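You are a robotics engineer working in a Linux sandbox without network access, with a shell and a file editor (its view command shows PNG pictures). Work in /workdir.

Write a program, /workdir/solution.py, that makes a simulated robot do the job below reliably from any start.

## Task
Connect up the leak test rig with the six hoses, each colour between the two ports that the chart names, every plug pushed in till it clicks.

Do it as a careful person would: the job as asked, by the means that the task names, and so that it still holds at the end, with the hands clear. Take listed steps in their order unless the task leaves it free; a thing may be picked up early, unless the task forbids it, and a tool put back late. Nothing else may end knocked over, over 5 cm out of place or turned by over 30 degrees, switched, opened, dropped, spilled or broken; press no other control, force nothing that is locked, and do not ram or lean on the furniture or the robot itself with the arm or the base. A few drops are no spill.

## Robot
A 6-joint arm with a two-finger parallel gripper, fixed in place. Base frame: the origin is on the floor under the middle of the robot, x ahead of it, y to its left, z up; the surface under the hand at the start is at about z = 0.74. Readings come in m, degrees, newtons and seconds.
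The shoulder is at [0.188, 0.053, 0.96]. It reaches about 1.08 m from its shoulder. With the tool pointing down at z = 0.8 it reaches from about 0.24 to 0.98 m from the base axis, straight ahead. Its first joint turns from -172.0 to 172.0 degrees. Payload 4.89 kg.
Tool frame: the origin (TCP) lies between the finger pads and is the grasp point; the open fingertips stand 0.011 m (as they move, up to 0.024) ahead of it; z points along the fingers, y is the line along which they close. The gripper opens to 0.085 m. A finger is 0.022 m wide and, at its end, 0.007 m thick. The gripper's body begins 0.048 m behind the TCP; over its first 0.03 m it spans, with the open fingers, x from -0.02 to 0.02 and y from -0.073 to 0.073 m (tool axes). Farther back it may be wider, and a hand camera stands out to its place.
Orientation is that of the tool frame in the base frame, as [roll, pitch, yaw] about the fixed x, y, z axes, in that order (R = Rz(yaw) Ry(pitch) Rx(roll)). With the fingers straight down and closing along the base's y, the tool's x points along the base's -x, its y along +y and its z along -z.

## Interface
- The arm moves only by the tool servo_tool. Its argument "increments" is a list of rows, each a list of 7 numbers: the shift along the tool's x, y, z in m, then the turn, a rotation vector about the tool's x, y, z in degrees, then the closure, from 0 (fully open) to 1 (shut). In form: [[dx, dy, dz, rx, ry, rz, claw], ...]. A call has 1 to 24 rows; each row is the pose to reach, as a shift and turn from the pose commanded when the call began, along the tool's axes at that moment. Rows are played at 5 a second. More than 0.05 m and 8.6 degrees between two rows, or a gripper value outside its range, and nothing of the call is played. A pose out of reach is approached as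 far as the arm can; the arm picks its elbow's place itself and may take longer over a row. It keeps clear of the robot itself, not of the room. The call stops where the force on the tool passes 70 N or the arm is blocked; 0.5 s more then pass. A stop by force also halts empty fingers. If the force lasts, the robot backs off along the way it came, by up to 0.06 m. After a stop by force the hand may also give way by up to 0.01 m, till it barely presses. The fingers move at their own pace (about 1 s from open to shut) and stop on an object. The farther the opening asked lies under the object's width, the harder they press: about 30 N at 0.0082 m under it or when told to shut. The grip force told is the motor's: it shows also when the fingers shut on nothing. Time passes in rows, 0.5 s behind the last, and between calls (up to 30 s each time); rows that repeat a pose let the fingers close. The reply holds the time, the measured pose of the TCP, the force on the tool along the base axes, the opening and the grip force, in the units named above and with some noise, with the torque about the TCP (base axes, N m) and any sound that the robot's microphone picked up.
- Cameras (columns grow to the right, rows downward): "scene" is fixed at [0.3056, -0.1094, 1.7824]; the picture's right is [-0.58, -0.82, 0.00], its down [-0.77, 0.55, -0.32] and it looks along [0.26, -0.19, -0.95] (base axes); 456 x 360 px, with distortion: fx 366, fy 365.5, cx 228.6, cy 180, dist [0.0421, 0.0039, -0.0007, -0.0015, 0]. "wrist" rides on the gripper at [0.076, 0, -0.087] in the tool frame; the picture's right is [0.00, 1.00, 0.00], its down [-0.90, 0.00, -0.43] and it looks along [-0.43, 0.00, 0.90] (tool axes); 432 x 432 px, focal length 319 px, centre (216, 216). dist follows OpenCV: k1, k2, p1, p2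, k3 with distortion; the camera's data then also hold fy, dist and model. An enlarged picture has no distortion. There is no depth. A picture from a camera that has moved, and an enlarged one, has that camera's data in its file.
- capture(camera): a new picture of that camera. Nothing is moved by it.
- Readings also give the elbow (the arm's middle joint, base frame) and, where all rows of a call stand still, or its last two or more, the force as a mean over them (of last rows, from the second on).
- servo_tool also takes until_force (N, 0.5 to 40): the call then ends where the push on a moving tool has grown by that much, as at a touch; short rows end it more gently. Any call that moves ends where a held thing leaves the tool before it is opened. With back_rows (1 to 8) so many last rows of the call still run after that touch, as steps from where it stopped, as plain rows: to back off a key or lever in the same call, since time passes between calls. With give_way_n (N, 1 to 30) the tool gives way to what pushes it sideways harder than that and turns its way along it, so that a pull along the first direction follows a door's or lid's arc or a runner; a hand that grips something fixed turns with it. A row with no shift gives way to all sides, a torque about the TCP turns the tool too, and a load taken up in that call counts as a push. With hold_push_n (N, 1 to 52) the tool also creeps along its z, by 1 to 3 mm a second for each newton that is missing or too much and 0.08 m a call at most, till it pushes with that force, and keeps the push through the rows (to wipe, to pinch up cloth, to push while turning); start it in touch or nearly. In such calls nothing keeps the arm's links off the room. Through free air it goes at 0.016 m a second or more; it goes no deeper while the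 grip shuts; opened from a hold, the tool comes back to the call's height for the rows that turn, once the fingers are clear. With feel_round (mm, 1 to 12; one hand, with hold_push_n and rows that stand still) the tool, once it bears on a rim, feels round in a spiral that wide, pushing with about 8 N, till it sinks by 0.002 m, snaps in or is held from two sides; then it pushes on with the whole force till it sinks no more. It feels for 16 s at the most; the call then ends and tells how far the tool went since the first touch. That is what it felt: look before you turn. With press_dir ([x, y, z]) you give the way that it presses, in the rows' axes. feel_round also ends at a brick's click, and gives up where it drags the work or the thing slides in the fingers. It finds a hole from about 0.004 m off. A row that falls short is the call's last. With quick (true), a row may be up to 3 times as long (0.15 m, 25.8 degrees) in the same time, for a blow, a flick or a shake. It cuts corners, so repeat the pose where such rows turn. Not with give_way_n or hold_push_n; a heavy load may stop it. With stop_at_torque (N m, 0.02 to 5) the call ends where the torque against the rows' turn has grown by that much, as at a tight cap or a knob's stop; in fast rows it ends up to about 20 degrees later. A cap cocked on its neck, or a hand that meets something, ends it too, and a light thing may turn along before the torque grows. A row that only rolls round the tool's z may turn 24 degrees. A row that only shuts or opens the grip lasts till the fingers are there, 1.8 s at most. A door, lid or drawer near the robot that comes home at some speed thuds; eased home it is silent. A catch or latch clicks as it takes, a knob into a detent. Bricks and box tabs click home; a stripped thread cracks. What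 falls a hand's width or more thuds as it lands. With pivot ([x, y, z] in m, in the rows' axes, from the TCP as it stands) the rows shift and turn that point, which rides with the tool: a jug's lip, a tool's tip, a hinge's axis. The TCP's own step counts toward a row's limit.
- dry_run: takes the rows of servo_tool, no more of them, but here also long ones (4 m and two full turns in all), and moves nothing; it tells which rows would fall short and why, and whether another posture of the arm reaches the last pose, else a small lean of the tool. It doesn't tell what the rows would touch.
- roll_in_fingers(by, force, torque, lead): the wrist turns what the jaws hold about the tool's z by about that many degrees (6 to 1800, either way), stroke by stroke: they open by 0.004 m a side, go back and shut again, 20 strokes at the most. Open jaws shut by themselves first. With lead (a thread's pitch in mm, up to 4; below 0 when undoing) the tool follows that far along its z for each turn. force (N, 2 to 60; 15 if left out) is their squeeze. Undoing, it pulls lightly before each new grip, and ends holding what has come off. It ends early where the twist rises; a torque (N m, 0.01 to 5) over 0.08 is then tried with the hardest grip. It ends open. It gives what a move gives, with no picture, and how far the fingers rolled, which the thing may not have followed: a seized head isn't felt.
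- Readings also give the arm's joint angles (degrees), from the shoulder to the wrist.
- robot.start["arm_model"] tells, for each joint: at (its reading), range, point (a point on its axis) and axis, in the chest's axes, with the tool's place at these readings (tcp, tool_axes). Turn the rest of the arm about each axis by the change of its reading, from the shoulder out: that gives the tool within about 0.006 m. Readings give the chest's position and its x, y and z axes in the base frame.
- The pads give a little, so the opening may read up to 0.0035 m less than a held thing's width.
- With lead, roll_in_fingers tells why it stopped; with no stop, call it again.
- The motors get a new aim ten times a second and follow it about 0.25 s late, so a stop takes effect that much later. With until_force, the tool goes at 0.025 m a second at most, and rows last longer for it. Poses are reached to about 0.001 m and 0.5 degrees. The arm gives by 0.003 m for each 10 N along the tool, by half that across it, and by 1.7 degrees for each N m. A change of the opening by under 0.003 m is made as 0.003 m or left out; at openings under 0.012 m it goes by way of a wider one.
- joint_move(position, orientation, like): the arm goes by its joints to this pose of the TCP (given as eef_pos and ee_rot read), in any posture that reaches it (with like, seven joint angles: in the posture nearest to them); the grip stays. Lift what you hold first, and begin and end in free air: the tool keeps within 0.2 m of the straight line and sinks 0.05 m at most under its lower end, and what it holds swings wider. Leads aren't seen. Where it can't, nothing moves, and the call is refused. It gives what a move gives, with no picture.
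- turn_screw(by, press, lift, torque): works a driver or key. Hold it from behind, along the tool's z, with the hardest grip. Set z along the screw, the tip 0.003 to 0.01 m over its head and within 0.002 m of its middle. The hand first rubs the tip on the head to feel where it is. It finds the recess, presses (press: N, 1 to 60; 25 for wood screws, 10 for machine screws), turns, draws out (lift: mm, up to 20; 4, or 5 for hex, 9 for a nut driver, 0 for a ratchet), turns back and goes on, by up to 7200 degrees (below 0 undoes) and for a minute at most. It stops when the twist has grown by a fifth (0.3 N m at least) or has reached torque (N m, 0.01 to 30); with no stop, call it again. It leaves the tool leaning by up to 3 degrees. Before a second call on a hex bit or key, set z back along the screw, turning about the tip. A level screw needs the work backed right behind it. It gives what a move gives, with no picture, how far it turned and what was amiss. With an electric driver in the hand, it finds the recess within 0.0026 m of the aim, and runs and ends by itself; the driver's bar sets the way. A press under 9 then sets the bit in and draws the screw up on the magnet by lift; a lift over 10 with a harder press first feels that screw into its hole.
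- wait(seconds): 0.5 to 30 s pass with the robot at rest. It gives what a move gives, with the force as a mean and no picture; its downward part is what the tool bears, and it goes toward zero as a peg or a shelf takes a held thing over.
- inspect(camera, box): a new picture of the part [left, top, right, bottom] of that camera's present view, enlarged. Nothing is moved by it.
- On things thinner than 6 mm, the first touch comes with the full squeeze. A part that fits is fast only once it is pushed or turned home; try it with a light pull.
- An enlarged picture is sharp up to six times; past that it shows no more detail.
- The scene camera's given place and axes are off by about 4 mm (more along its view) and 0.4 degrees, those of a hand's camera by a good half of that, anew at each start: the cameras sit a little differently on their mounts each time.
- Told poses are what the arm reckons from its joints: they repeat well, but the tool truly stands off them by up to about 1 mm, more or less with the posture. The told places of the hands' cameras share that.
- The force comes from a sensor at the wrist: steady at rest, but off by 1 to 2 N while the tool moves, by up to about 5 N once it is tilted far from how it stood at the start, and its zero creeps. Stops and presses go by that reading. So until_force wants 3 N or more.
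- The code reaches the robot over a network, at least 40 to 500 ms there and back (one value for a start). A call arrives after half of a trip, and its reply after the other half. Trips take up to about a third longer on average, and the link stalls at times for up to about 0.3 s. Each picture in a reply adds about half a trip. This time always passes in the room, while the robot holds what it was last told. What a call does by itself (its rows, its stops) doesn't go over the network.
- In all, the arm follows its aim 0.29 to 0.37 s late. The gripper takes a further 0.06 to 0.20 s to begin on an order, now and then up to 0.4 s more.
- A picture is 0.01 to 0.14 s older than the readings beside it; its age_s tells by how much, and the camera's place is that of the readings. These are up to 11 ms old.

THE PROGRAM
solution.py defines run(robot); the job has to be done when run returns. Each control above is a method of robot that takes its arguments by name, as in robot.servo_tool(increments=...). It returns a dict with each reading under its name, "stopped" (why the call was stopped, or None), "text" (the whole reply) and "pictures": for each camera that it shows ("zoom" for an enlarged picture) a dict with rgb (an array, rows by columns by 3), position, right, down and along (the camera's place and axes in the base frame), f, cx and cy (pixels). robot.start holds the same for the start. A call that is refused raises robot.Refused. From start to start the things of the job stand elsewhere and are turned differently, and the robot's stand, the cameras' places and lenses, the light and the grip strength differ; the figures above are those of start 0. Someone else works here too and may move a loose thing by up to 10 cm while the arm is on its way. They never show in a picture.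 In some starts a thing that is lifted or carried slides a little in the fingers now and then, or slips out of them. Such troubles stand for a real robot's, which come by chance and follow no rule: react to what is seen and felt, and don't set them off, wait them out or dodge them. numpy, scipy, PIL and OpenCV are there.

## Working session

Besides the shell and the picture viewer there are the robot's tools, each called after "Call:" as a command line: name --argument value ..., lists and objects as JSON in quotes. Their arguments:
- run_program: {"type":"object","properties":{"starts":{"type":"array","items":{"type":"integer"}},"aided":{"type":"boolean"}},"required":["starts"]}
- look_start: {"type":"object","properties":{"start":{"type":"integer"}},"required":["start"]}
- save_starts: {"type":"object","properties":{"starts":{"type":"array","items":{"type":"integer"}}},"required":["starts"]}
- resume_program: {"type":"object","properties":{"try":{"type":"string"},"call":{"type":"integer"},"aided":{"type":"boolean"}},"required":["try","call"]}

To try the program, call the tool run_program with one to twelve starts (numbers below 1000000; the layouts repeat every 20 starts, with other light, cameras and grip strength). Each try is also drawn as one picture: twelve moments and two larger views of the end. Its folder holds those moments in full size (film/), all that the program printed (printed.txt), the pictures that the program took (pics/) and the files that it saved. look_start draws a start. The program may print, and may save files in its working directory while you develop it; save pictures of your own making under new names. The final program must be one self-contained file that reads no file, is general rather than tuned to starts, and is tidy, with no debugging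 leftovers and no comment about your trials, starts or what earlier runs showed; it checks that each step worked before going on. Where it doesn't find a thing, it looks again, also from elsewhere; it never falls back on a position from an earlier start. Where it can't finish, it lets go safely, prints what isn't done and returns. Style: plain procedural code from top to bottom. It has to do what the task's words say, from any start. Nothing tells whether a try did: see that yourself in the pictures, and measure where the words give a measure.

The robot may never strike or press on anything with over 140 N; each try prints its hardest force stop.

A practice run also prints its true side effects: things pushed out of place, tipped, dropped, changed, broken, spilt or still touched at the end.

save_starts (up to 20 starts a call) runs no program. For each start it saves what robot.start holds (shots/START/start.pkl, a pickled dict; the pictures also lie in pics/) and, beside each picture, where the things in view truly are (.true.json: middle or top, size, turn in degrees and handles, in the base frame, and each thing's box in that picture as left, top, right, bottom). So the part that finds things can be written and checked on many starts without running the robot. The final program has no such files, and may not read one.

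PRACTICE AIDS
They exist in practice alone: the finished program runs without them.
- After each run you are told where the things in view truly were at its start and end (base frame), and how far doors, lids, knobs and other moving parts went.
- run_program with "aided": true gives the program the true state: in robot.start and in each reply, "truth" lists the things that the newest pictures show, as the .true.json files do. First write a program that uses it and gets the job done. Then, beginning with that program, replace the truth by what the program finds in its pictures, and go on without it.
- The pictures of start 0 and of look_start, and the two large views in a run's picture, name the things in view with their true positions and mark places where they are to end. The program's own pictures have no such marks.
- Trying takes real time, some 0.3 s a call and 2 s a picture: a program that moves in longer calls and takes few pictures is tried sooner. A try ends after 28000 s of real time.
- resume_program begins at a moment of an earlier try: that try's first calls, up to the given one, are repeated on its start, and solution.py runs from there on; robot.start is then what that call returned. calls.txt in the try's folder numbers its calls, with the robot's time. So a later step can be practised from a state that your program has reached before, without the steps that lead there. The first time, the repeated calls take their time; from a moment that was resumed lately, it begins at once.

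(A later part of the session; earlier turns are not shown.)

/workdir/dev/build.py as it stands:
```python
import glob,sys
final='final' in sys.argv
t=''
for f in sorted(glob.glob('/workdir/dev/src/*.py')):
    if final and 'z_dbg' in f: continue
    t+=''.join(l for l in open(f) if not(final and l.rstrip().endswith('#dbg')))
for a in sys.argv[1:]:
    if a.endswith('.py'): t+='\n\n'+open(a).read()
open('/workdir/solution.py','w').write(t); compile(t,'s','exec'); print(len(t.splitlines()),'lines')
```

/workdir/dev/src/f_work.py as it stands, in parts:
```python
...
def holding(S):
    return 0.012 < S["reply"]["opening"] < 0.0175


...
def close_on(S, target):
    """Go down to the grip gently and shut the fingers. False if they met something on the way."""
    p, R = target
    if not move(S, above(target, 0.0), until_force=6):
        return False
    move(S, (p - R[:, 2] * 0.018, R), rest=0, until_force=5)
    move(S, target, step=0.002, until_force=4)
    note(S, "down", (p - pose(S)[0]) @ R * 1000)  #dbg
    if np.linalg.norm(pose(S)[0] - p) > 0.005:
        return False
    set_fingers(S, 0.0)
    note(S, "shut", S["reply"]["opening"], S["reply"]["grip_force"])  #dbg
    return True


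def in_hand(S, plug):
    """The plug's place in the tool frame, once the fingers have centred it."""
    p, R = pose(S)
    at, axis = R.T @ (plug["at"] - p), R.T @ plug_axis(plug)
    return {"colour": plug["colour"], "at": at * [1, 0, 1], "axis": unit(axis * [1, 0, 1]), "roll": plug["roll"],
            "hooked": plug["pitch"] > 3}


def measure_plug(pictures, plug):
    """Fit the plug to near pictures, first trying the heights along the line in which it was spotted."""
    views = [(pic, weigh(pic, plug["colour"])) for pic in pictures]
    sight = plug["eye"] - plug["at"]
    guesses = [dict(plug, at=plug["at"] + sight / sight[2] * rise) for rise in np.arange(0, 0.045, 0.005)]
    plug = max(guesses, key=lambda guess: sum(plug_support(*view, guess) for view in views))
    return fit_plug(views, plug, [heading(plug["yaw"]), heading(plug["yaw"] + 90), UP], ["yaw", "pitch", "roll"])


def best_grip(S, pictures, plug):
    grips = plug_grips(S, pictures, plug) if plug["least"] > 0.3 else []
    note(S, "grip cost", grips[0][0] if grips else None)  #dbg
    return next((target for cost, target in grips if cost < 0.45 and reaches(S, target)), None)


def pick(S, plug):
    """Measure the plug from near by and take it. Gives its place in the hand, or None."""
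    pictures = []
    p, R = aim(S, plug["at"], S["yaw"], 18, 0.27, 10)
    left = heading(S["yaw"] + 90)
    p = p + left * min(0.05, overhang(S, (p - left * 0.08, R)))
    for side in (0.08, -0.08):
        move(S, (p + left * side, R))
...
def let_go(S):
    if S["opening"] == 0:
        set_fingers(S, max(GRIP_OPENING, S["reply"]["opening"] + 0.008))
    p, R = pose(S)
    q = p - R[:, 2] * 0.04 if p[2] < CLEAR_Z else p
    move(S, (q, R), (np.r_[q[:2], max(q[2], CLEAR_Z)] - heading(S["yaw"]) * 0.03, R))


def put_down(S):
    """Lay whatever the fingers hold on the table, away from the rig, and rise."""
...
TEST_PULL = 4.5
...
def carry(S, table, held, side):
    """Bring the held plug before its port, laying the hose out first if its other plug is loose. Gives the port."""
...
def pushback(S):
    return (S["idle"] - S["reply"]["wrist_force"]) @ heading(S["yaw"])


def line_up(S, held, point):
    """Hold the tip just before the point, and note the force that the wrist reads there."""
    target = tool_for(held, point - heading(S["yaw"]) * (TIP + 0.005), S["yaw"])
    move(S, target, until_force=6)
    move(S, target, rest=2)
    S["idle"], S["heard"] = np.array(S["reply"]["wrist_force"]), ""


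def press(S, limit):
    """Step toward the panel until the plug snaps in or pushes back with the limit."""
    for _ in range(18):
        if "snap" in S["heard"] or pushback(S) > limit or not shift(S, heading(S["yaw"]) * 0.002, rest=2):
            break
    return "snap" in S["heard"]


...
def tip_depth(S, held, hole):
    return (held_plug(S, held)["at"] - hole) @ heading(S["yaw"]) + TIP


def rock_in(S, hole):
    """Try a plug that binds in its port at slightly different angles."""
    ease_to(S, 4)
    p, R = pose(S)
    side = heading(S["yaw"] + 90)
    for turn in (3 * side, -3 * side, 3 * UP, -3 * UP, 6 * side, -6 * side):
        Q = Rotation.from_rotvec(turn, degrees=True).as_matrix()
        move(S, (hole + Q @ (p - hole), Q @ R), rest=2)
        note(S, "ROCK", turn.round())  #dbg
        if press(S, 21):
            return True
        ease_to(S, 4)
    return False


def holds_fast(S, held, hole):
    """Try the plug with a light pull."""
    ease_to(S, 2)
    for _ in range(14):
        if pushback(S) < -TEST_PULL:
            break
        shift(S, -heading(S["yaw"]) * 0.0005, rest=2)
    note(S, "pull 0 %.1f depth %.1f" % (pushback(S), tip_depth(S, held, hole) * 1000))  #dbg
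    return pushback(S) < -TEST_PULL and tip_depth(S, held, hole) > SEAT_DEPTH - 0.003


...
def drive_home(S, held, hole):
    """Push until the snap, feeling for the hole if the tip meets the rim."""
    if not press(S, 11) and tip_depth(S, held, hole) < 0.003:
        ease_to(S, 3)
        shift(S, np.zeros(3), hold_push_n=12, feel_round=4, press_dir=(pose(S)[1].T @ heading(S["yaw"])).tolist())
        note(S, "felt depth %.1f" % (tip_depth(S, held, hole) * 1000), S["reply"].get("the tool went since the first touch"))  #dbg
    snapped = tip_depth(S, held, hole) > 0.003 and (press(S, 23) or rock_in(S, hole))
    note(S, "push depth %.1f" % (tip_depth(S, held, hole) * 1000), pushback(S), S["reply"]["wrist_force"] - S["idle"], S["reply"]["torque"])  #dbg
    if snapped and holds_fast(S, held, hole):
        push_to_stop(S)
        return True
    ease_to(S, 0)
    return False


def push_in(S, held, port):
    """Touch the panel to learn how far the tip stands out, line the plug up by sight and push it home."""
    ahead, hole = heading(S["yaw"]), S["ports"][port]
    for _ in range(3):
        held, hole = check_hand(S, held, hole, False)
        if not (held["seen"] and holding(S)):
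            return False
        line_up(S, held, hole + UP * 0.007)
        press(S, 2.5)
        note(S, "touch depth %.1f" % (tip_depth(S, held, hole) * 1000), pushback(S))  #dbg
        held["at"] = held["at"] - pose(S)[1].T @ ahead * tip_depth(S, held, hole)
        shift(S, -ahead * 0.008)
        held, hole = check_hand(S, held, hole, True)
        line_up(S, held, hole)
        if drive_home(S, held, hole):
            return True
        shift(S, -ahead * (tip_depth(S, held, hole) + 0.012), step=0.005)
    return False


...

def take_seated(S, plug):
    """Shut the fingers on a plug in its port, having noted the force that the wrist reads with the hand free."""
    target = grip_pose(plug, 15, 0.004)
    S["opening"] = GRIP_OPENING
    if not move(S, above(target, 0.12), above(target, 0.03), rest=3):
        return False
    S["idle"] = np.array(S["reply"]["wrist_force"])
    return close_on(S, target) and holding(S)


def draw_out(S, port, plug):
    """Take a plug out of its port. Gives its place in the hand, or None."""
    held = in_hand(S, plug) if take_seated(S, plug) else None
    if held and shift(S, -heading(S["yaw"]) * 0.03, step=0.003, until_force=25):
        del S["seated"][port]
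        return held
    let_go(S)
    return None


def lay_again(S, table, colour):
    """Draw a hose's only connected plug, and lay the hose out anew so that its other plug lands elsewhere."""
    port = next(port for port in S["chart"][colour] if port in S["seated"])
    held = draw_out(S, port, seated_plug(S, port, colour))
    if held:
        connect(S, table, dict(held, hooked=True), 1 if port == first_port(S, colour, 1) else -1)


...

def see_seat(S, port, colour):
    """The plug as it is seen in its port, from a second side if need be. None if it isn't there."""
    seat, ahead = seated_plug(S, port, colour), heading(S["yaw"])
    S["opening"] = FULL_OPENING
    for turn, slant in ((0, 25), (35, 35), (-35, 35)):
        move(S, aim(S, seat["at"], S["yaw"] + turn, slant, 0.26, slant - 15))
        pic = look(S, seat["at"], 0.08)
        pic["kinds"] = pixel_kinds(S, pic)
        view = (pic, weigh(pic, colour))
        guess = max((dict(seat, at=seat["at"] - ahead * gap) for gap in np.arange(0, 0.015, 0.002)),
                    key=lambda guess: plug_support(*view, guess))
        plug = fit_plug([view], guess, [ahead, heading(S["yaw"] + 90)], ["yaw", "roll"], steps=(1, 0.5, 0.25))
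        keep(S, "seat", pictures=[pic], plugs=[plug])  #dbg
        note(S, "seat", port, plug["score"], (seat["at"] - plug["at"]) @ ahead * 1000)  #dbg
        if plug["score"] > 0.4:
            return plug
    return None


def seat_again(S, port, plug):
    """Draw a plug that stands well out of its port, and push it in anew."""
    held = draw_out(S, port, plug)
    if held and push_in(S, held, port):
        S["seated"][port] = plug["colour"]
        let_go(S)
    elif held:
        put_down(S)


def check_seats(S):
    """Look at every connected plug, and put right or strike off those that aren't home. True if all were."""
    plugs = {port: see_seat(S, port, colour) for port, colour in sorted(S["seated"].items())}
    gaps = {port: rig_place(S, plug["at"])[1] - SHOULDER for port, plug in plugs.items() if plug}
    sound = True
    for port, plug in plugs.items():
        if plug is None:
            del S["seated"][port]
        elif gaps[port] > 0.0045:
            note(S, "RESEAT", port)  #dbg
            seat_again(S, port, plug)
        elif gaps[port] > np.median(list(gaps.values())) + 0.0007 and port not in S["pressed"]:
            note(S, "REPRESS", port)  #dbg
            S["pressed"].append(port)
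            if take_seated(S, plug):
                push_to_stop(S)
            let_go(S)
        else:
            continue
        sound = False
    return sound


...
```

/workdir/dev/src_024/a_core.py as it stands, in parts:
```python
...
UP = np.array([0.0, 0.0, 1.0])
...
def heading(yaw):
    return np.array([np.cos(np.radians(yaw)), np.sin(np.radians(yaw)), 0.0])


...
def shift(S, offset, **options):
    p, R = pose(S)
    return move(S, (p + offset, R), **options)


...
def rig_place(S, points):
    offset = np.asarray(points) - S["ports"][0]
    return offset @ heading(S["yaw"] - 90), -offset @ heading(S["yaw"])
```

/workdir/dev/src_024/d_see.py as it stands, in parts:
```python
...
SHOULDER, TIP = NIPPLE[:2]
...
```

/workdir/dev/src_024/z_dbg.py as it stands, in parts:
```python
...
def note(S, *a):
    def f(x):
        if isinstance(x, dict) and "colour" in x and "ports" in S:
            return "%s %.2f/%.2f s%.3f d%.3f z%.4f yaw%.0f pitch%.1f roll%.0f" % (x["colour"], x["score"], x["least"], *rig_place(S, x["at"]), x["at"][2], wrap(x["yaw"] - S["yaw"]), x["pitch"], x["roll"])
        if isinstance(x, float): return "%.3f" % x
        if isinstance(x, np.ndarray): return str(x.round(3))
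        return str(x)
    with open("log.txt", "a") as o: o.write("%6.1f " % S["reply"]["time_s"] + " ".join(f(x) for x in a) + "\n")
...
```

View /workdir/pics/a.png

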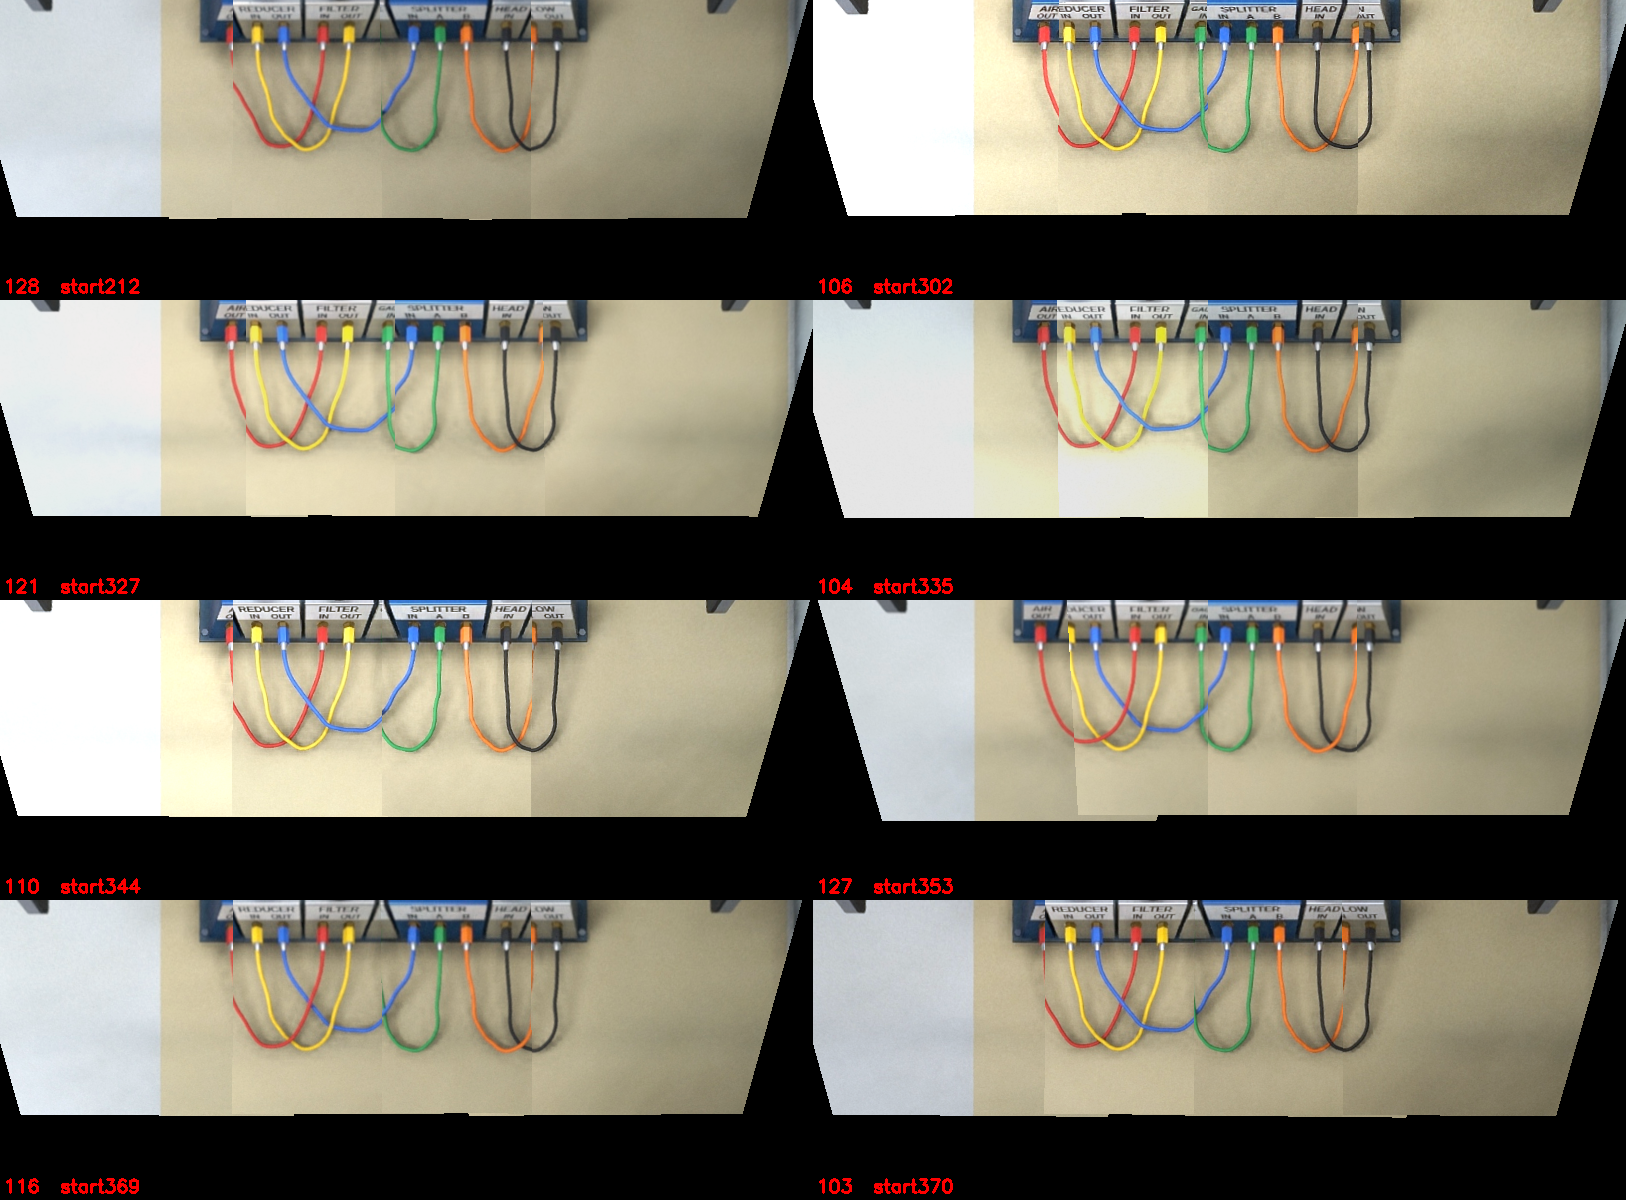

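```bash
cd /workdir/dev; grep -h " row " ../runs/029_start212/log.txt ../runs/029_start353/log.txt ../runs/029_start327/log.txt; awk '/keep 81 /{f=1} f{print; n++} n>90{exit}' ../runs/029_start327/log.txt | cut -c1-190
```

```text
   5.1 row 0 8
   9.0 row 1 12
 690.8    mv 2 {'hold_push_n': 12, 'feel_round': 4, 'press_dir': [-0.9672670524009944, -0.0007604987892009907, 0.25375947466268783]} [0.6464, 0.473, 0.8025] [-0.4, -0.8, 0.3] 0.015 stopped in row 2: it sank and bears again, or is h 
 790.7    mv 12 {'until_force': 4} [0.3593, 0.4673, 0.7715] [0.2, -0.3, 1.2] 0.014 stopped in row 12: the force on the tool changed b 
1472.5    mv 12 {'until_force': 4} [0.4272, 0.6963, 0.7711] [0.6, 0.0, 0.8] 0.015 stopped in row 12: the force on the tool changed b 
1621.7    mv 10 {'until_force': 4} [0.5148, 0.2684, 0.769] [0.4, 0.7, 2.4] 0.023 stopped in row 10: the force on the tool changed b 
1650.0    mv 3 {'until_force': 6} [0.3418, 0.4694, 0.792] [1.4, 0.3, 0.3] 0.000 stopped in row 2: the held thing left the tool; th 
1653.0    mv 13 {'until_force': 4} [0.3415, 0.4694, 0.7746] [0.6, -0.2, 2.1] 0.000 stopped in row 12: the force on the tool changed b 
2141.8    mv 4 {'until_force': 7} [0.359, 0.461, 0.8051] [0.3, 0.5, 0.6] 0.000 stopped in row 2: the held thing left the tool; th 
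   7.2 row 0 5
  11.1 row 1 9
  13.8 row 2 9
  17.5 row 3 9
  22.4 row 4 12
 242.1    mv 3 {'until_force': 15} [0.5049, 0.5568, 0.7734] [-2.6, -1.7, 2.4] 0.000 stopped in row 1: the force on the tool changed by 
 245.1    mv 4 {'until_force': 4} [0.5046, 0.5565, 0.7729] [-1.7, -0.2, 1.8] 0.000 stopped in row 4: the force on the tool changed by 
 317.9    mv 4 {'until_force': 7} [0.4815, 0.5807, 0.8278] [-1.4, -0.9, -1.0] 0.000 stopped in row 3: the held thing left the tool; th 
1419.6    mv 4 {'until_force': 7} [0.5151, 0.2695, 0.8056] [-0.8, -0.6, -0.3] 0.000 stopped in row 2: the held thing left the tool; th 
1473.1    mv 4 {'until_force': 7} [0.5108, 0.27, 0.8361] [-0.6, -1.1, -0.1] 0.000 stopped in row 4: the held thing left the tool; th 
1649.7    mv 4 {'until_force': 7} [0.1686, 0.8126, 0.7955] [-0.1, -0.4, 0.3] 0.000 stopped in row 1: the held thing left the tool; th 
   5.8 row 0 11
  10.8 row 1 12
 155.1    mv 20 {} [0.7514, 0.3374, 1.0804] [0.2, -0.7, 0.7] 0.000 stopped in row 20: the held thing left the tool; t thud
 730.6    mv 2 {'hold_push_n': 12, 'feel_round': 4, 'press_dir': [-0.9617344952387783, -0.005198781271585366, 0.27393381197125416]} [0.8391, -0.0727, 0.8038] [-1.9, -0.8, 0.5] 0.014 stopped in row 2: it sank and bears again, or is h 
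1375.7    mv 2 {'hold_push_n': 12, 'feel_round': 4, 'press_dir': [-0.973577848712749, 0.0010730267970028408, 0.22835284344485116]} [0.8391, -0.2263, 0.8039] [-1.7, -0.3, 0.5] 0.014 stopped in row 2: it sank and bears again, or is h 
1743.9    mv 3 {} [0.826, -0.3229, 0.8023] [-0.2, -0.7, 1.2] 0.000 stopped in row 3: the held thing left the tool; th 
1661.4    keep 81 survey
1661.4 survey black 0.65(-0.118,0.170,16) black 0.65(-0.034,0.151,6)
1661.4 jobs black [] connect:black 0.96 park:black 1.35 connect:black 1.75 free:black 1.80 park:black 2.16
1661.4 CHOSE connect black
1670.8    mv 20 {} [0.6919, 0.2413, 0.9438] [0.1, -0.3, 0.5] 0.085  
1672.3    mv 3 {} [0.708, 0.3175, 0.9333] [0.1, 0.3, 1.2] 0.085  
1675.2    mv 6 {} [0.7055, 0.1559, 0.9305] [-0.4, 0.8, 1.3] 0.085  
1675.2    keep 82 close
1675.2 close black 0.92/0.92 s-0.120 d0.168 z0.7480 yaw17 pitch-1.0 roll0
1675.2 grip cost 0.304
1678.7    mv 6 {} [0.6735, 0.2316, 0.8452] [0.4, -0.4, 1.8] 0.024  
1678.7    keep 83 above
1678.7 above black 0.91/0.90 s-0.120 d0.168 z0.7480 yaw17 pitch-1.0 roll0
1678.7 grip cost 0.304
1683.0    mv 3 {'until_force': 6} [0.6743, 0.2313, 0.7957] [0.1, -0.8, 2.2] 0.024  
1684.4    mv 1 {'until_force': 5} [0.6787, 0.2338, 0.7843] [-0.1, -0.3, 1.8] 0.024  
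1687.3    mv 10 {'until_force': 4} [0.6865, 0.2346, 0.7687] [0.0, 0.0, 1.7] 0.024  
1687.3 down [0.32  0.756 0.298]
1689.1    mv 2 {} [0.6865, 0.2346, 0.7689] [0.0, -0.3, 2.1] 0.016  
1689.1 shut 0.016 33.900
1689.1 LAND 9 [0.46 0.18]
1693.1    mv 4 {'until_force': 7} [0.6741, 0.2308, 0.8356] [0.1, -0.5, 0.8] 0.016  
1704.1    mv 8 {'until_force': 7} [0.6844, 0.2403, 1.0805] [-0.4, -0.8, 1.0] 0.016  
1709.1    mv 20 {} [0.6764, -0.1483, 1.0818] [0.1, -0.3, 0.9] 0.016  
1712.7    mv 13 {} [0.6719, -0.3421, 1.083] [0.3, -0.5, 1.3] 0.016  
1716.9    mv 16 {} [0.6727, -0.3422, 0.8608] [0.2, -0.8, 1.1] 0.016  
1719.6    mv 9 {} [0.7824, -0.322, 0.851] [0.1, -0.9, 0.8] 0.016  
1723.1    mv 4 {'until_force': 8} [0.8024, -0.3228, 0.8021] [0.3, -0.8, 1.2] 0.016  
1723.1    keep 84 hand
1723.1 hand 0.66 [-2.422  0.724  1.302] 4.000 0.000
1723.1 rings
1726.2    mv 2 {'until_force': 6} [0.8206, -0.3229, 0.8095] [0.1, -0.3, 1.2] 0.016  
1727.7    mv 3 {} [0.8207, -0.3229, 0.8096] [-0.2, -0.5, 1.1] 0.016  
1729.2    mv 3 {} [0.8227, -0.3228, 0.8094] [-0.1, -0.5, 1.0] 0.016  
1730.7    mv 3 {} [0.8237, -0.3236, 0.8094] [-4.9, 0.7, 1.8] 0.016  
1730.7 touch depth -2.3 4.700
1732.0    mv 2 {} [0.8173, -0.3233, 0.8095] [0.9, -0.5, 0.7] 0.016  
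1734.0    mv 3 {'until_force': 8} [0.8031, -0.3231, 0.8025] [0.2, -0.6, 1.5] 0.016  
1734.0    keep 85 hand2
1734.0 hand 0.84 [-0.    0.25 -0.75] -1.500 0.000
1734.0 rings [-0.238  0.301]
1736.4    mv 2 {'until_force': 6} [0.8183, -0.3238, 0.8027] [-0.2, -0.1, 1.0] 0.016  
1738.0    mv 3 {} [0.8177, -0.323, 0.8026] [-0.4, -0.6, 1.5] 0.016  
1739.7    mv 3 {} [0.82, -0.3228, 0.8025] [-0.5, -0.2, 0.8] 0.016  
1741.2    mv 3 {} [0.8211, -0.3233, 0.8025] [-0.6, -0.8, 0.9] 0.016  
1742.7    mv 3 {} [0.8235, -0.3232, 0.8022] [-0.6, -0.2, 1.3] 0.016  
1743.9    mv 3 {} [0.826, -0.3229, 0.8023] [-0.2, -0.7, 1.2] 0.000 stopped in row 3: the held thing left the tool; th 
1745.4    mv 3 {} [0.8279, -0.3233, 0.8024] [0.0, -0.4, 1.4] 0.000  
1765.3    mv 2 {'hold_push_n': 12, 'feel_round': 4, 'press_dir': [-0.9184445092319459, -0.004090110789714019, 0.395528702441957]} [0.8506, -0.3192, 0.8005] [-7.9, -2.9, -1.8] 0.000  
1765.3 felt depth 27.3 [0.0001, 0.0038, -0.0024]
1766.8    mv 3 {} [0.8506, -0.3192, 0.8005] [-11.2, -2.6, -2.7] 0.000  
1768.3    mv 3 {} [0.8507, -0.3192, 0.8006] [-18.6, -1.5, -0.2] 0.000  
1769.8    mv 3 {} [0.8508, -0.3192, 0.8007] [-25.5, -0.6, 0.8] 0.000  
1772.0    mv 6 {} [0.8496, -0.3176, 0.8024] [0.4, -0.2, 1.5] 0.000  
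1773.5    mv 3 {} [0.85, -0.3174, 0.8036] [0.1, -0.6, 1.1] 0.000  
1773.5 ROCK [0. 3. 0.]
1775.0    mv 3 {} [0.8514, -0.3177, 0.8037] [-3.0, -1.6, 1.5] 0.000  
1776.5    mv 3 {} [0.8515, -0.3177, 0.8038] [-9.6, -1.1, 2.4] 0.000  
1778.1    mv 3 {} [0.8516, -0.3177, 0.8039] [-14.3, 0.3, 3.2] 0.000  
1779.6    mv 3 {} [0.8517, -0.3178, 0.804] [-21.5, 1.1, 3.8] 0.000  
1781.5    mv 5 {} [0.8504, -0.3185, 0.8036] [0.3, -0.3, 0.8] 0.000  
1783.1    mv 3 {} [0.8488, -0.3165, 0.8014] [0.5, -0.5, 1.3] 0.000  
1783.1 ROCK [-0. -3. -0.]
1784.6    mv 3 {} [0.8495, -0.3169, 0.8013] [-4.3, 0.8, 1.9] 0.000  
1786.2    mv 3 {} [0.8496, -0.317, 0.8014] [-12.2, 1.5, 2.2] 0.000  
1787.7    mv 3 {} [0.8497, -0.317, 0.8014] [-15.0, 1.4, 2.6] 0.000  
1789.2    mv 3 {} [0.8498, -0.317, 0.8016] [-21.9, 2.1, 3.2] 0.000  
1791.2    mv 5 {} [0.8487, -0.3175, 0.8017] [0.6, -0.3, 1.3] 0.000  
1792.7    mv 3 {} [0.8493, -0.318, 0.802] [0.3, -0.2, 1.2] 0.000  
1792.7 ROCK [0. 0. 3.]
1794.2    mv 3 {} [0.8501, -0.3183, 0.802] [-3.7, -0.5, 1.8] 0.000  
1795.8    mv 3 {} [0.8502, -0.3183, 0.8021] [-8.9, -0.3, 2.5] 0.000  
1797.3    mv 3 {} [0.8503, -0.3182, 0.8021] [-13.2, 1.1, 2.9] 0.000  
1798.8    mv 3 {} [0.8504, -0.3182, 0.8022] [-20.4, 2.5, 4.1] 0.000  
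1800.3    mv 3 {} [0.8506, -0.3182, 0.8023] [-28.5, 3.4, 6.3] 0.000  
1802.5    mv 6 {} [0.8481, -0.318, 0.8019] [0.5, -0.6, 1.5] 0.000  
1804.0    mv 3 {} [0.8498, -0.3165, 0.8015] [0.2, -0.4, 1.1] 0.000  
1804.0 ROCK [-0. -0. -3.]
1805.6    mv 3 {} [0.8503, -0.3167, 0.8019] [-6.3, -0.1, 1.6] 0.000  
1807.1    mv 3 {} [0.8503, -0.3167, 0.8019] [-10.5, -0.4, 1.7] 0.000  
1808.7    mv 3 {} [0.8505, -0.3167, 0.8021] [-17.3, 0.4, 2.7] 0.000  
1810.2    mv 3 {} [0.8506, -0.3168, 0.8021] [-22.1, 1.8, 3.2] 0.000  
1812.2    mv 5 {} [0.8499, -0.3159, 0.802] [0.3, -0.7, 1.2] 0.000  
1813.7    mv 3 {} [0.8514, -0.3182, 0.8042] [0.2, -0.5, 1.0] 0.000  
1813.7 ROCK [0. 6. 0.]
1815.2    mv 3 {} [0.8523, -0.3187, 0.8045] [-4.2, -0.4, 1.8] 0.000  
1816.8    mv 3 {} [0.8524, -0.3187, 0.8046] [-9.8, -0.1, 2.6] 0.000  
1818.4    mv 3 {} [0.8524, -0.3187, 0.8046] [-14.1, 1.4, 3.2] 0.000  
1820.0    mv 3 {} [0.8526, -0.3187, 0.8047] [-20.8, 1.8, 4.1] 0.000  
1821.5    mv 3 {} [0.8527, -0.3188, 0.8049] [-28.1, 2.5, 5.0] 0.000  
1823.6    mv 6 {} [0.851, -0.3182, 0.8034] [0.1, -0.6, 1.3] 0.000  
```

```bash
cd /workdir/dev; ls ../runs/029_start353/pics | head -70 | tr '\n' ' '; cat t14.py
```

```text
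000_scene.json 000_scene.png 000_wrist.json 000_wrist.png 001_scene.json 001_scene.png 003_zoom.json 003_zoom.png 006_zoom.json 006_zoom.png 007_zoom.json 007_zoom.png 008_wrist.json 008_wrist.png 010_zoom.json 010_zoom.png 011_zoom.json 011_zoom.png 012_wrist.json 012_wrist.png 015_zoom.json 015_zoom.png 016_zoom.json 016_zoom.png 017_wrist.json 017_wrist.png 019_zoom.json 019_zoom.png 020_zoom.json 020_zoom.png 021_wrist.json 021_wrist.png 024_zoom.json 024_zoom.png 025_zoom.json 025_zoom.png 026_wrist.json 026_wrist.png 028_zoom.json 028_zoom.png 029_zoom.json 029_zoom.png 032_zoom.json 032_zoom.png 033_zoom.json 033_zoom.png 035_zoom.json 035_zoom.png 036_zoom.json 036_zoom.png 039_zoom.json 039_zoom.png 040_zoom.json 040_zoom.png 042_zoom.json 042_zoom.png 043_zoom.json 043_zoom.png 046_zoom.json 046_zoom.png 047_zoom.json 047_zoom.png 049_zoom.json 049_zoom.png 050_zoom.json 050_zoom.png 053_zoom.json 053_zoom.png 054_zoom.json 054_zoom.png from lib import *
import lib,json,re,inspect
src=open('/workdir/dev/src/b_rig.py').read()
src=src[src.index('def find_rings'):src.index('def ring_places')]
def variant(*subs):
    s=src
    for a,b in subs: assert a in s,a; s=s.replace(a,b)
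    g=dict(lib.__dict__); exec(s,g); return g['find_rings']
lv=('(0.42, 0.5, 0.35, 0.58)','(0.42, 0.5, 0.35, 0.58, 0.28, 0.66, 0.21)')
wb=('pic["rgb"].astype(np.float32) / 255','(pic["rgb"] / np.percentile(pic["rgb"], 97, axis=(0, 1)).clip(1)).astype(np.float32)')
V={'old':variant(),'lv':variant(lv),'wb':variant(wb),'both':variant(lv,wb)}
def load(f):
    j=json.load(open(f[:-4]+'.json')); j['rgb']=cv2.imread(f)[...,::-1].copy(); return calibrated(j,np.zeros(6))
D='/workdir/runs/024_start212'
for kind in('wrist','zoom'):
    P=[load(f) for f in sorted(glob.glob(D+'/pics/*_%s.png'%kind))]
    for n,v in V.items():
        lib.find_rings=v; Q=np.array([q for p in P for q,_ in ring_places(p)])
        S={'ports':np.array([[0.531,0.629,0.78]]),'yaw':45.0}; a,o=rig_place(S,Q); s=np.array([0,.058,.096,.154,.192,.250,.308,.346,.384,.442,.500,.538])
        ok=(np.abs(o)<0.015); print(kind,n,np.bincount(np.abs(a[ok,None]-s).argmin(1),minlength=12),'false',(~ok).sum())
tot={n:[] for n in V}
for d in sorted(glob.glob('/workdir/runs/01[678]_*')+glob.glob('/workdir/runs/020_*')):
    K=kept(d); k=dec([k for k in K if k['tag']=='cal'][0]); H=[dec(k) for k in K if k['tag'] in('hand','hand2')]
    for n,v in V.items():
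        lib.find_rings=v; Q=np.array([q for p in k['pictures'] for q,_ in ring_places(p)]); dd=np.linalg.norm(Q[:,None]-k['row'],axis=2).min(1)
        e=[min([np.linalg.norm(on_plane(h['pictures'][0],c,h['hole'],heading(h['S']['yaw']))-h['hole']) for c,_ in v(h['pictures'][0])]+[1]) for h in H if h['tag']=='hand2']
        tot[n].append(((dd<0.016).sum(),(dd>=0.016).sum(),sum(x>0.004 for x in e),np.median(e)*1000,np.max([x for x in e if x<0.004])*1000))
for n in V: t=np.array(tot[n]); print(n,t.min(0),t.mean(0),t.max(0))
```

```bash
cd /workdir/dev; cat ed.py; cat x5.py; python3 - <<'E'
p='src/f_work.py'; t=open(p).read()
def sub(a,b):
    global t
    assert t.count(a)==1,(t.count(a),a); t=t.replace(a,b)
sub('''    """Step toward the panel until the plug snaps in or pushes back with the limit."""
    for _ in range(18):
        if "snap" in S["heard"] or pushback(S) > limit or not shift(S, heading(S["yaw"]) * 0.002, rest=2):
            break
''','''    """Step toward the panel until the plug snaps in, pushes back with the limit or leaves the fingers."""
    for _ in range(18):
        arrived = "snap" in S["heard"] or pushback(S) > limit
        if arrived or not holding(S) or not shift(S, heading(S["yaw"]) * 0.002, rest=2):
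            break
''')
sub('''-6 * side):
        Q = Rotation''','''-6 * side):
        if not holding(S):
            break
        Q = Rotation''')
sub('''        if pushback(S) < -TEST_PULL:
            break''','''        if pushback(S) < -TEST_PULL or not holding(S):
            break''')
sub('''    if not press(S, 11) and tip_depth(S, held, hole) < 0.003:''','''    if not press(S, 11) and holding(S) and tip_depth(S, held, hole) < 0.003:''')
sub('''    snapped = tip_depth(S, held, hole) > 0.003 and (''','''    snapped = holding(S) and tip_depth(S, held, hole) > 0.003 and (''')
sub('''        if not (held["seen"] and holding(S)):
            return False
        line_up(S, held, hole + UP * 0.007)
        press(S, 2.5)
''','''        if not (held["seen"] and holding(S)):
            break
        line_up(S, held, hole + UP * 0.007)
        press(S, 2.5)
        if not holding(S):
            break
''')
sub('''            return True
        shift(S, -ahead * (tip_depth(S, held, hole) + 0.012), step=0.005)
    return False


def connect(S, table, held, side):
    port = carry(S, table, held, side)
    if port is not None and push_in(S, held, port):
        S["seated"][port] = held["colour"]
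        let_go(S)
    else:
        note(S, "FAILED")  #dbg
        put_down(S)
''','''            return True
        if not holding(S):
            break
        shift(S, -ahead * (tip_depth(S, held, hole) + 0.012), step=0.005)
    return False


@@SEATED@@def plug_in(S, held, port):
    """Push the held plug in and let go, or else lay it down. One that slips and stays in the port is taken anew."""
    for _ in range(3):
        if push_in(S, held, port):
            S["seated"][port] = held["colour"]
            let_go(S)
            return
        note(S, "FAILED")  #dbg
        if holding(S):
            break
        put_down(S)
        plug = see_seat(S, port, held["colour"])
        held = draw_out(S, port, plug) if plug else None
        if held is None:
            return
    put_down(S)


def connect(S, table, held, side):
    port = carry(S, table, held, side)
    if port is None:
        note(S, "FAILED")  #dbg
        put_down(S)
    else:
        plug_in(S, held, port)
''')
def cut(name,nxt):
    global t
    a=t.index('def %s('%name); b=t.index('def %s('%nxt); s=t[a:b]; t=t[:a]+t[b:]; return s
see=cut('see_seat','seat_again'); cut('seat_again','check_seats'); take=cut('take_seated','lay_again')
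t=t.replace('@@SEATED@@',see+take)
sub('''        del S["seated"][port]
        return held''','''        S["seated"].pop(port, None)
        return held''')
sub('''        if plug["score"] > 0.4:
            return plug''','''        if plug["score"] > 0.4 and rig_place(S, plug["at"])[1] < TIP + 0.002:
            return plug''')
sub('''            seat_again(S, port, plug)
''','''            held = draw_out(S, port, plug)
            if held:
                plug_in(S, held, port)
''')
open(p,'w').write(t)
E
sed -n '/^def press/,/^def lay_again/p' src/f_work.py | grep -v '#dbg'
```

```text
def sub(f,a,b):
    f='/workdir/dev/src/'+f
    t=open(f).read(); assert t.count(a)==1,(f,a,t.count(a)); open(f,'w').write(t.replace(a,b))
def func(f,name,new):
    import re
    f='/workdir/dev/src/'+f
    t=open(f).read(); i=t.index('\ndef '+name+'(')+1
    m=re.search(r'\n\n\n(?=\S)',t[i:]); j=i+m.start()+1 if m else len(t)
    open(f,'w').write(t[:i]+new.strip('\n')+'\n'+t[j:])
_see = see_seat
_done = []
def see_seat(S, port, colour):
    if port == 7 and "out" not in _done:
        _done.append("out")
        held = draw_out(S, port, seated_plug(S, port, colour)); put_down(S); S["seated"][port] = colour
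        note(S, "PULLED")
    plug = _see(S, port, colour)
    if port in (2, 9) and port not in _done:
        _done.append(port)
        plug = dict(plug, at=plug["at"] - heading(S["yaw"]) * 0.003)
    return plug
def press(S, limit):
    """Step toward the panel until the plug snaps in, pushes back with the limit or leaves the fingers."""
    for _ in range(18):
        arrived = "snap" in S["heard"] or pushback(S) > limit
        if arrived or not holding(S) or not shift(S, heading(S["yaw"]) * 0.002, rest=2):
            break
    return "snap" in S["heard"]


def ease_to(S, force):
    shift(S, heading(S["yaw"]) * GIVE * (force - pushback(S)), step=0.003, rest=2)


def tip_depth(S, held, hole):
    return (held_plug(S, held)["at"] - hole) @ heading(S["yaw"]) + TIP


def rock_in(S, hole):
    """Try a plug that binds in its port at slightly different angles."""
    ease_to(S, 4)
    p, R = pose(S)
    side = heading(S["yaw"] + 90)
    for turn in (3 * side, -3 * side, 3 * UP, -3 * UP, 6 * side, -6 * side):
        if not holding(S):
            break
        Q = Rotation.from_rotvec(turn, degrees=True).as_matrix()
        move(S, (hole + Q @ (p - hole), Q @ R), rest=2)
        if press(S, 21):
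            return True
        ease_to(S, 4)
    return False


def holds_fast(S, held, hole):
    """Try the plug with a light pull."""
    ease_to(S, 2)
    for _ in range(14):
        if pushback(S) < -TEST_PULL or not holding(S):
            break
        shift(S, -heading(S["yaw"]) * 0.0005, rest=2)
    return pushback(S) < -TEST_PULL and tip_depth(S, held, hole) > SEAT_DEPTH - 0.003


def push_to_stop(S):
    """Push a plug that has clicked right up to its stop, then take the force off by degrees."""
    for force in (8, 17, 17, 9, 3, 0):
        ease_to(S, force)


def drive_home(S, held, hole):
    """Push until the snap, feeling for the hole if the tip meets the rim."""
    if not press(S, 11) and holding(S) and tip_depth(S, held, hole) < 0.003:
        ease_to(S, 3)
        shift(S, np.zeros(3), hold_push_n=12, feel_round=4, press_dir=(pose(S)[1].T @ heading(S["yaw"])).tolist())
    snapped = holding(S) and tip_depth(S, held, hole) > 0.003 and (press(S, 23) or rock_in(S, hole))
    if snapped and holds_fast(S, held, hole):
        push_to_stop(S)
        return True
    ease_to(S, 0)
    return False


def push_in(S, held, port):
    """Touch the panel to learn how far the tip stands out, line the plug up by sight and push it home."""
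    ahead, hole = heading(S["yaw"]), S["ports"][port]
    for _ in range(3):
        held, hole = check_hand(S, held, hole, False)
        if not (held["seen"] and holding(S)):
            break
        line_up(S, held, hole + UP * 0.007)
        press(S, 2.5)
        if not holding(S):
            break
        held["at"] = held["at"] - pose(S)[1].T @ ahead * tip_depth(S, held, hole)
        shift(S, -ahead * 0.008)
        held, hole = check_hand(S, held, hole, True)
        line_up(S, held, hole)
        if drive_home(S, held, hole):
            return True
        if not holding(S):
            break
        shift(S, -ahead * (tip_depth(S, held, hole) + 0.012), step=0.005)
    return False


def see_seat(S, port, colour):
    """The plug as it is seen in its port, from a second side if need be. None if it isn't there."""
    seat, ahead = seated_plug(S, port, colour), heading(S["yaw"])
    S["opening"] = FULL_OPENING
    for turn, slant in ((0, 25), (35, 35), (-35, 35)):
        move(S, aim(S, seat["at"], S["yaw"] + turn, slant, 0.26, slant - 15))
        pic = look(S, seat["at"], 0.08)
        pic["kinds"] = pixel_kinds(S, pic)
        view = (pic, weigh(pic, colour))
        guess = max((dict(seat, at=seat["at"] - ahead * gap) for gap in np.arange(0, 0.015, 0.002)),
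                    key=lambda guess: plug_support(*view, guess))
        plug = fit_plug([view], guess, [ahead, heading(S["yaw"] + 90)], ["yaw", "roll"], steps=(1, 0.5, 0.25))
        if plug["score"] > 0.4 and rig_place(S, plug["at"])[1] < TIP + 0.002:
            return plug
    return None


def take_seated(S, plug):
    """Shut the fingers on a plug in its port, having noted the force that the wrist reads with the hand free."""
    target = grip_pose(plug, 15, 0.004)
    S["opening"] = GRIP_OPENING
    if not move(S, above(target, 0.12), above(target, 0.03), rest=3):
        return False
    S["idle"] = np.array(S["reply"]["wrist_force"])
    return close_on(S, target) and holding(S)


def draw_out(S, port, plug):
    """Take a plug out of its port. Gives its place in the hand, or None."""
    held = in_hand(S, plug) if take_seated(S, plug) else None
    if held and shift(S, -heading(S["yaw"]) * 0.03, step=0.003, until_force=25):
        S["seated"].pop(port, None)
        return held
    let_go(S)
    return None


def plug_in(S, held, port):
    """Push the held plug in and let go, or else lay it down. One that slips and stays in the port is taken anew."""
    for _ in range(3):
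        if push_in(S, held, port):
            S["seated"][port] = held["colour"]
            let_go(S)
            return
        if holding(S):
            break
        put_down(S)
        plug = see_seat(S, port, held["colour"])
        held = draw_out(S, port, plug) if plug else None
        if held is None:
            return
    put_down(S)


def connect(S, table, held, side):
    port = carry(S, table, held, side)
    if port is None:
        put_down(S)
    else:
        plug_in(S, held, port)


def park(S, table, plug, held, side):
    landing = plan_parking(S, table, plug, side)
    hang(S, held, side, landing)
    put_down(S)


# ---------------------------------------------------------------- freeing a plug that can't be gripped

def lay_again(S, table, colour):
```

```bash
cd /workdir/dev; cat > x8.py <<'E'
_shift = shift
_drive = drive_home
_loss = {"list": [0.002, None, 0.005, None, 0.008, None, 0.011, None, "snap", None, -0.003, None, 0.007, 0.007, None], "now": None}
def drive_home(S, held, hole):
    _loss["now"] = (_loss["list"].pop(0) if _loss["list"] else None, held, hole)
    r = _drive(S, held, hole); _loss["now"] = None
    return r
def shift(S, offset, **o):
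    r = _shift(S, offset, **o)
    if _loss["now"] and _loss["now"][0] is not None:
        d, held, hole = _loss["now"]
        if ("snap" in S["heard"]) if d == "snap" else tip_depth(S, held, hole) > d:
            _loss["now"] = None
            note(S, "LOSE", d); S["opening"] = 0.024; _shift(S, np.zeros(3))
    return r
E
python3 build.py x8.py
```

```text
1393 lines
```

Call:
run_program --starts '[370,307]'

```text
start 370: the program ran to its end; ended at 2648 s after 1538 calls; force stops 0; side effects: none; picture: runs/030_start370/film.png
truly, at the start (base frame, m): red hose middle [0.631, 0.022, 0.744]; red hose plug middle [0.714, 0.096, 0.747], turned -65.0 degrees; red hose plug middle [0.741, 0.038, 0.747], turned -65.0 degrees; yellow hose middle [0.645, -0.196, 0.744]; yellow hose plug middle [0.74, -0.14, 0.747], turned -76.0 degrees; yellow hose plug middle [0.755, -0.202, 0.747], turned -76.0 degrees; blue hose middle [0.659, 0.198, 0.744]; blue hose plug middle [0.751, 0.258, 0.747], turned -73.0 degrees; blue hose plug middle [0.769, 0.197, 0.747], turned -73.0 degrees; green hose middle [0.63, -0.101, 0.744]; green hose plug middle [0.709, -0.024, 0.747], turned -63.0 degrees; green hose plug middle [0.738, -0.081, 0.747], turned -63.0 degrees; orange hose middle [0.644, -0.467, 0.744]; orange hose plug middle [0.733, -0.401, 0.747], turned -71.0 degrees; orange hose plug middle [0.754, -0.461, 0.747], turned -70.0 degrees; black hose middle [0.585, -0.307, 0.744]
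truly, at the end (base frame, m): red hose middle [0.708, 0.094, 0.764]; red hose plug middle [0.807, 0.169, 0.78], turned -89.0 degrees; red hose plug middle [0.807, 0.016, 0.779], turned -91.0 degrees; yellow hose middle [0.706, 0.046, 0.764]; yellow hose plug middle [0.807, 0.111, 0.78], turned -89.0 degrees; yellow hose plug middle [0.807, -0.022, 0.78], turned -92.0 degrees; blue hose middle [0.716, -0.032, 0.768]; blue hose plug middle [0.807, 0.073, 0.78], turned -89.0 degrees; blue hose plug middle [0.808, -0.138, 0.78], turned -91.0 degrees; green hose middle [0.704, -0.127, 0.767]; green hose plug middle [0.807, -0.081, 0.78], turned -90.0 degrees; green hose plug middle [0.807, -0.176, 0.78], turned -91.0 degrees; orange hose middle [0.705, -0.271, 0.764]; orange hose plug middle [0.808, -0.215, 0.78], turned -90.0 degrees; orange hose plug middle [0.808, -0.331, 0.78], turned -90.0 degrees; black hose middle [0.704, -0.319, 0.767]
A hose slipped out of the fingers.
All six hoses are connected as the chart says.
24 pcccpcccccf-f-pccpcccccc

start 307: the program ran to its end; ended at 2971 s after 1407 calls; force stops 0; side effects: none; picture: runs/030_start307/film.png
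truly, at the start (base frame, m): red hose middle [0.723, 0.031, 0.744]; red hose plug middle [0.832, 0.046, 0.747], turned -99.0 degrees; red hose plug middle [0.822, -0.017, 0.747], turned -99.0 degrees; yellow hose middle [0.704, -0.231, 0.744]; yellow hose plug middle [0.794, -0.167, 0.747], turned -72.0 degrees; yellow hose plug middle [0.815, -0.228, 0.747], turned -72.0 degrees; blue hose middle [0.634, 0.15, 0.744]; blue hose plug middle [0.735, 0.194, 0.747], turned -83.0 degrees; blue hose plug middle [0.743, 0.13, 0.747], turned -83.0 degrees; green hose middle [0.658, -0.098, 0.744]; green hose plug middle [0.753, -0.043, 0.747], turned -77.0 degrees; green hose plug middle [0.767, -0.106, 0.747], turned -77.0 degrees; orange hose middle [0.762, -0.553, 0.744]; orange hose plug middle [0.834, -0.47, 0.747], turned -58.0 degrees; orange hose plug middle [0.868, -0.524, 0.747], turned -58.0 degrees; black hose middle [0.629, -0.356, 0.744]
truly, at the end (base frame, m): red hose middle [0.758, 0.042, 0.763]; red hose plug middle [0.857, 0.119, 0.78], turned -89.0 degrees; red hose plug middle [0.857, -0.034, 0.78], turned -91.0 degrees; yellow hose middle [0.757, -0.003, 0.764]; yellow hose plug middle [0.857, 0.061, 0.78], turned -89.0 degrees; yellow hose plug middle [0.857, -0.072, 0.779], turned -91.0 degrees; blue hose middle [0.766, -0.082, 0.769]; blue hose plug middle [0.857, 0.023, 0.78], turned -89.0 degrees; blue hose plug middle [0.858, -0.188, 0.78], turned -91.0 degrees; green hose middle [0.754, -0.178, 0.767]; green hose plug middle [0.858, -0.226, 0.78], turned -91.0 degrees; orange hose middle [0.755, -0.321, 0.767]; orange hose plug middle [0.858, -0.381, 0.78], turned -90.0 degrees; black hose middle [0.754, -0.369, 0.768]; black hose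 plug middle [0.858, -0.323, 0.78], turned -90.0 degrees; black hose plug middle [0.858, -0.418, 0.78], turned -91.0 degrees
All six hoses are connected as the chart says.
20 ppcccccccffcpccccpcc
```

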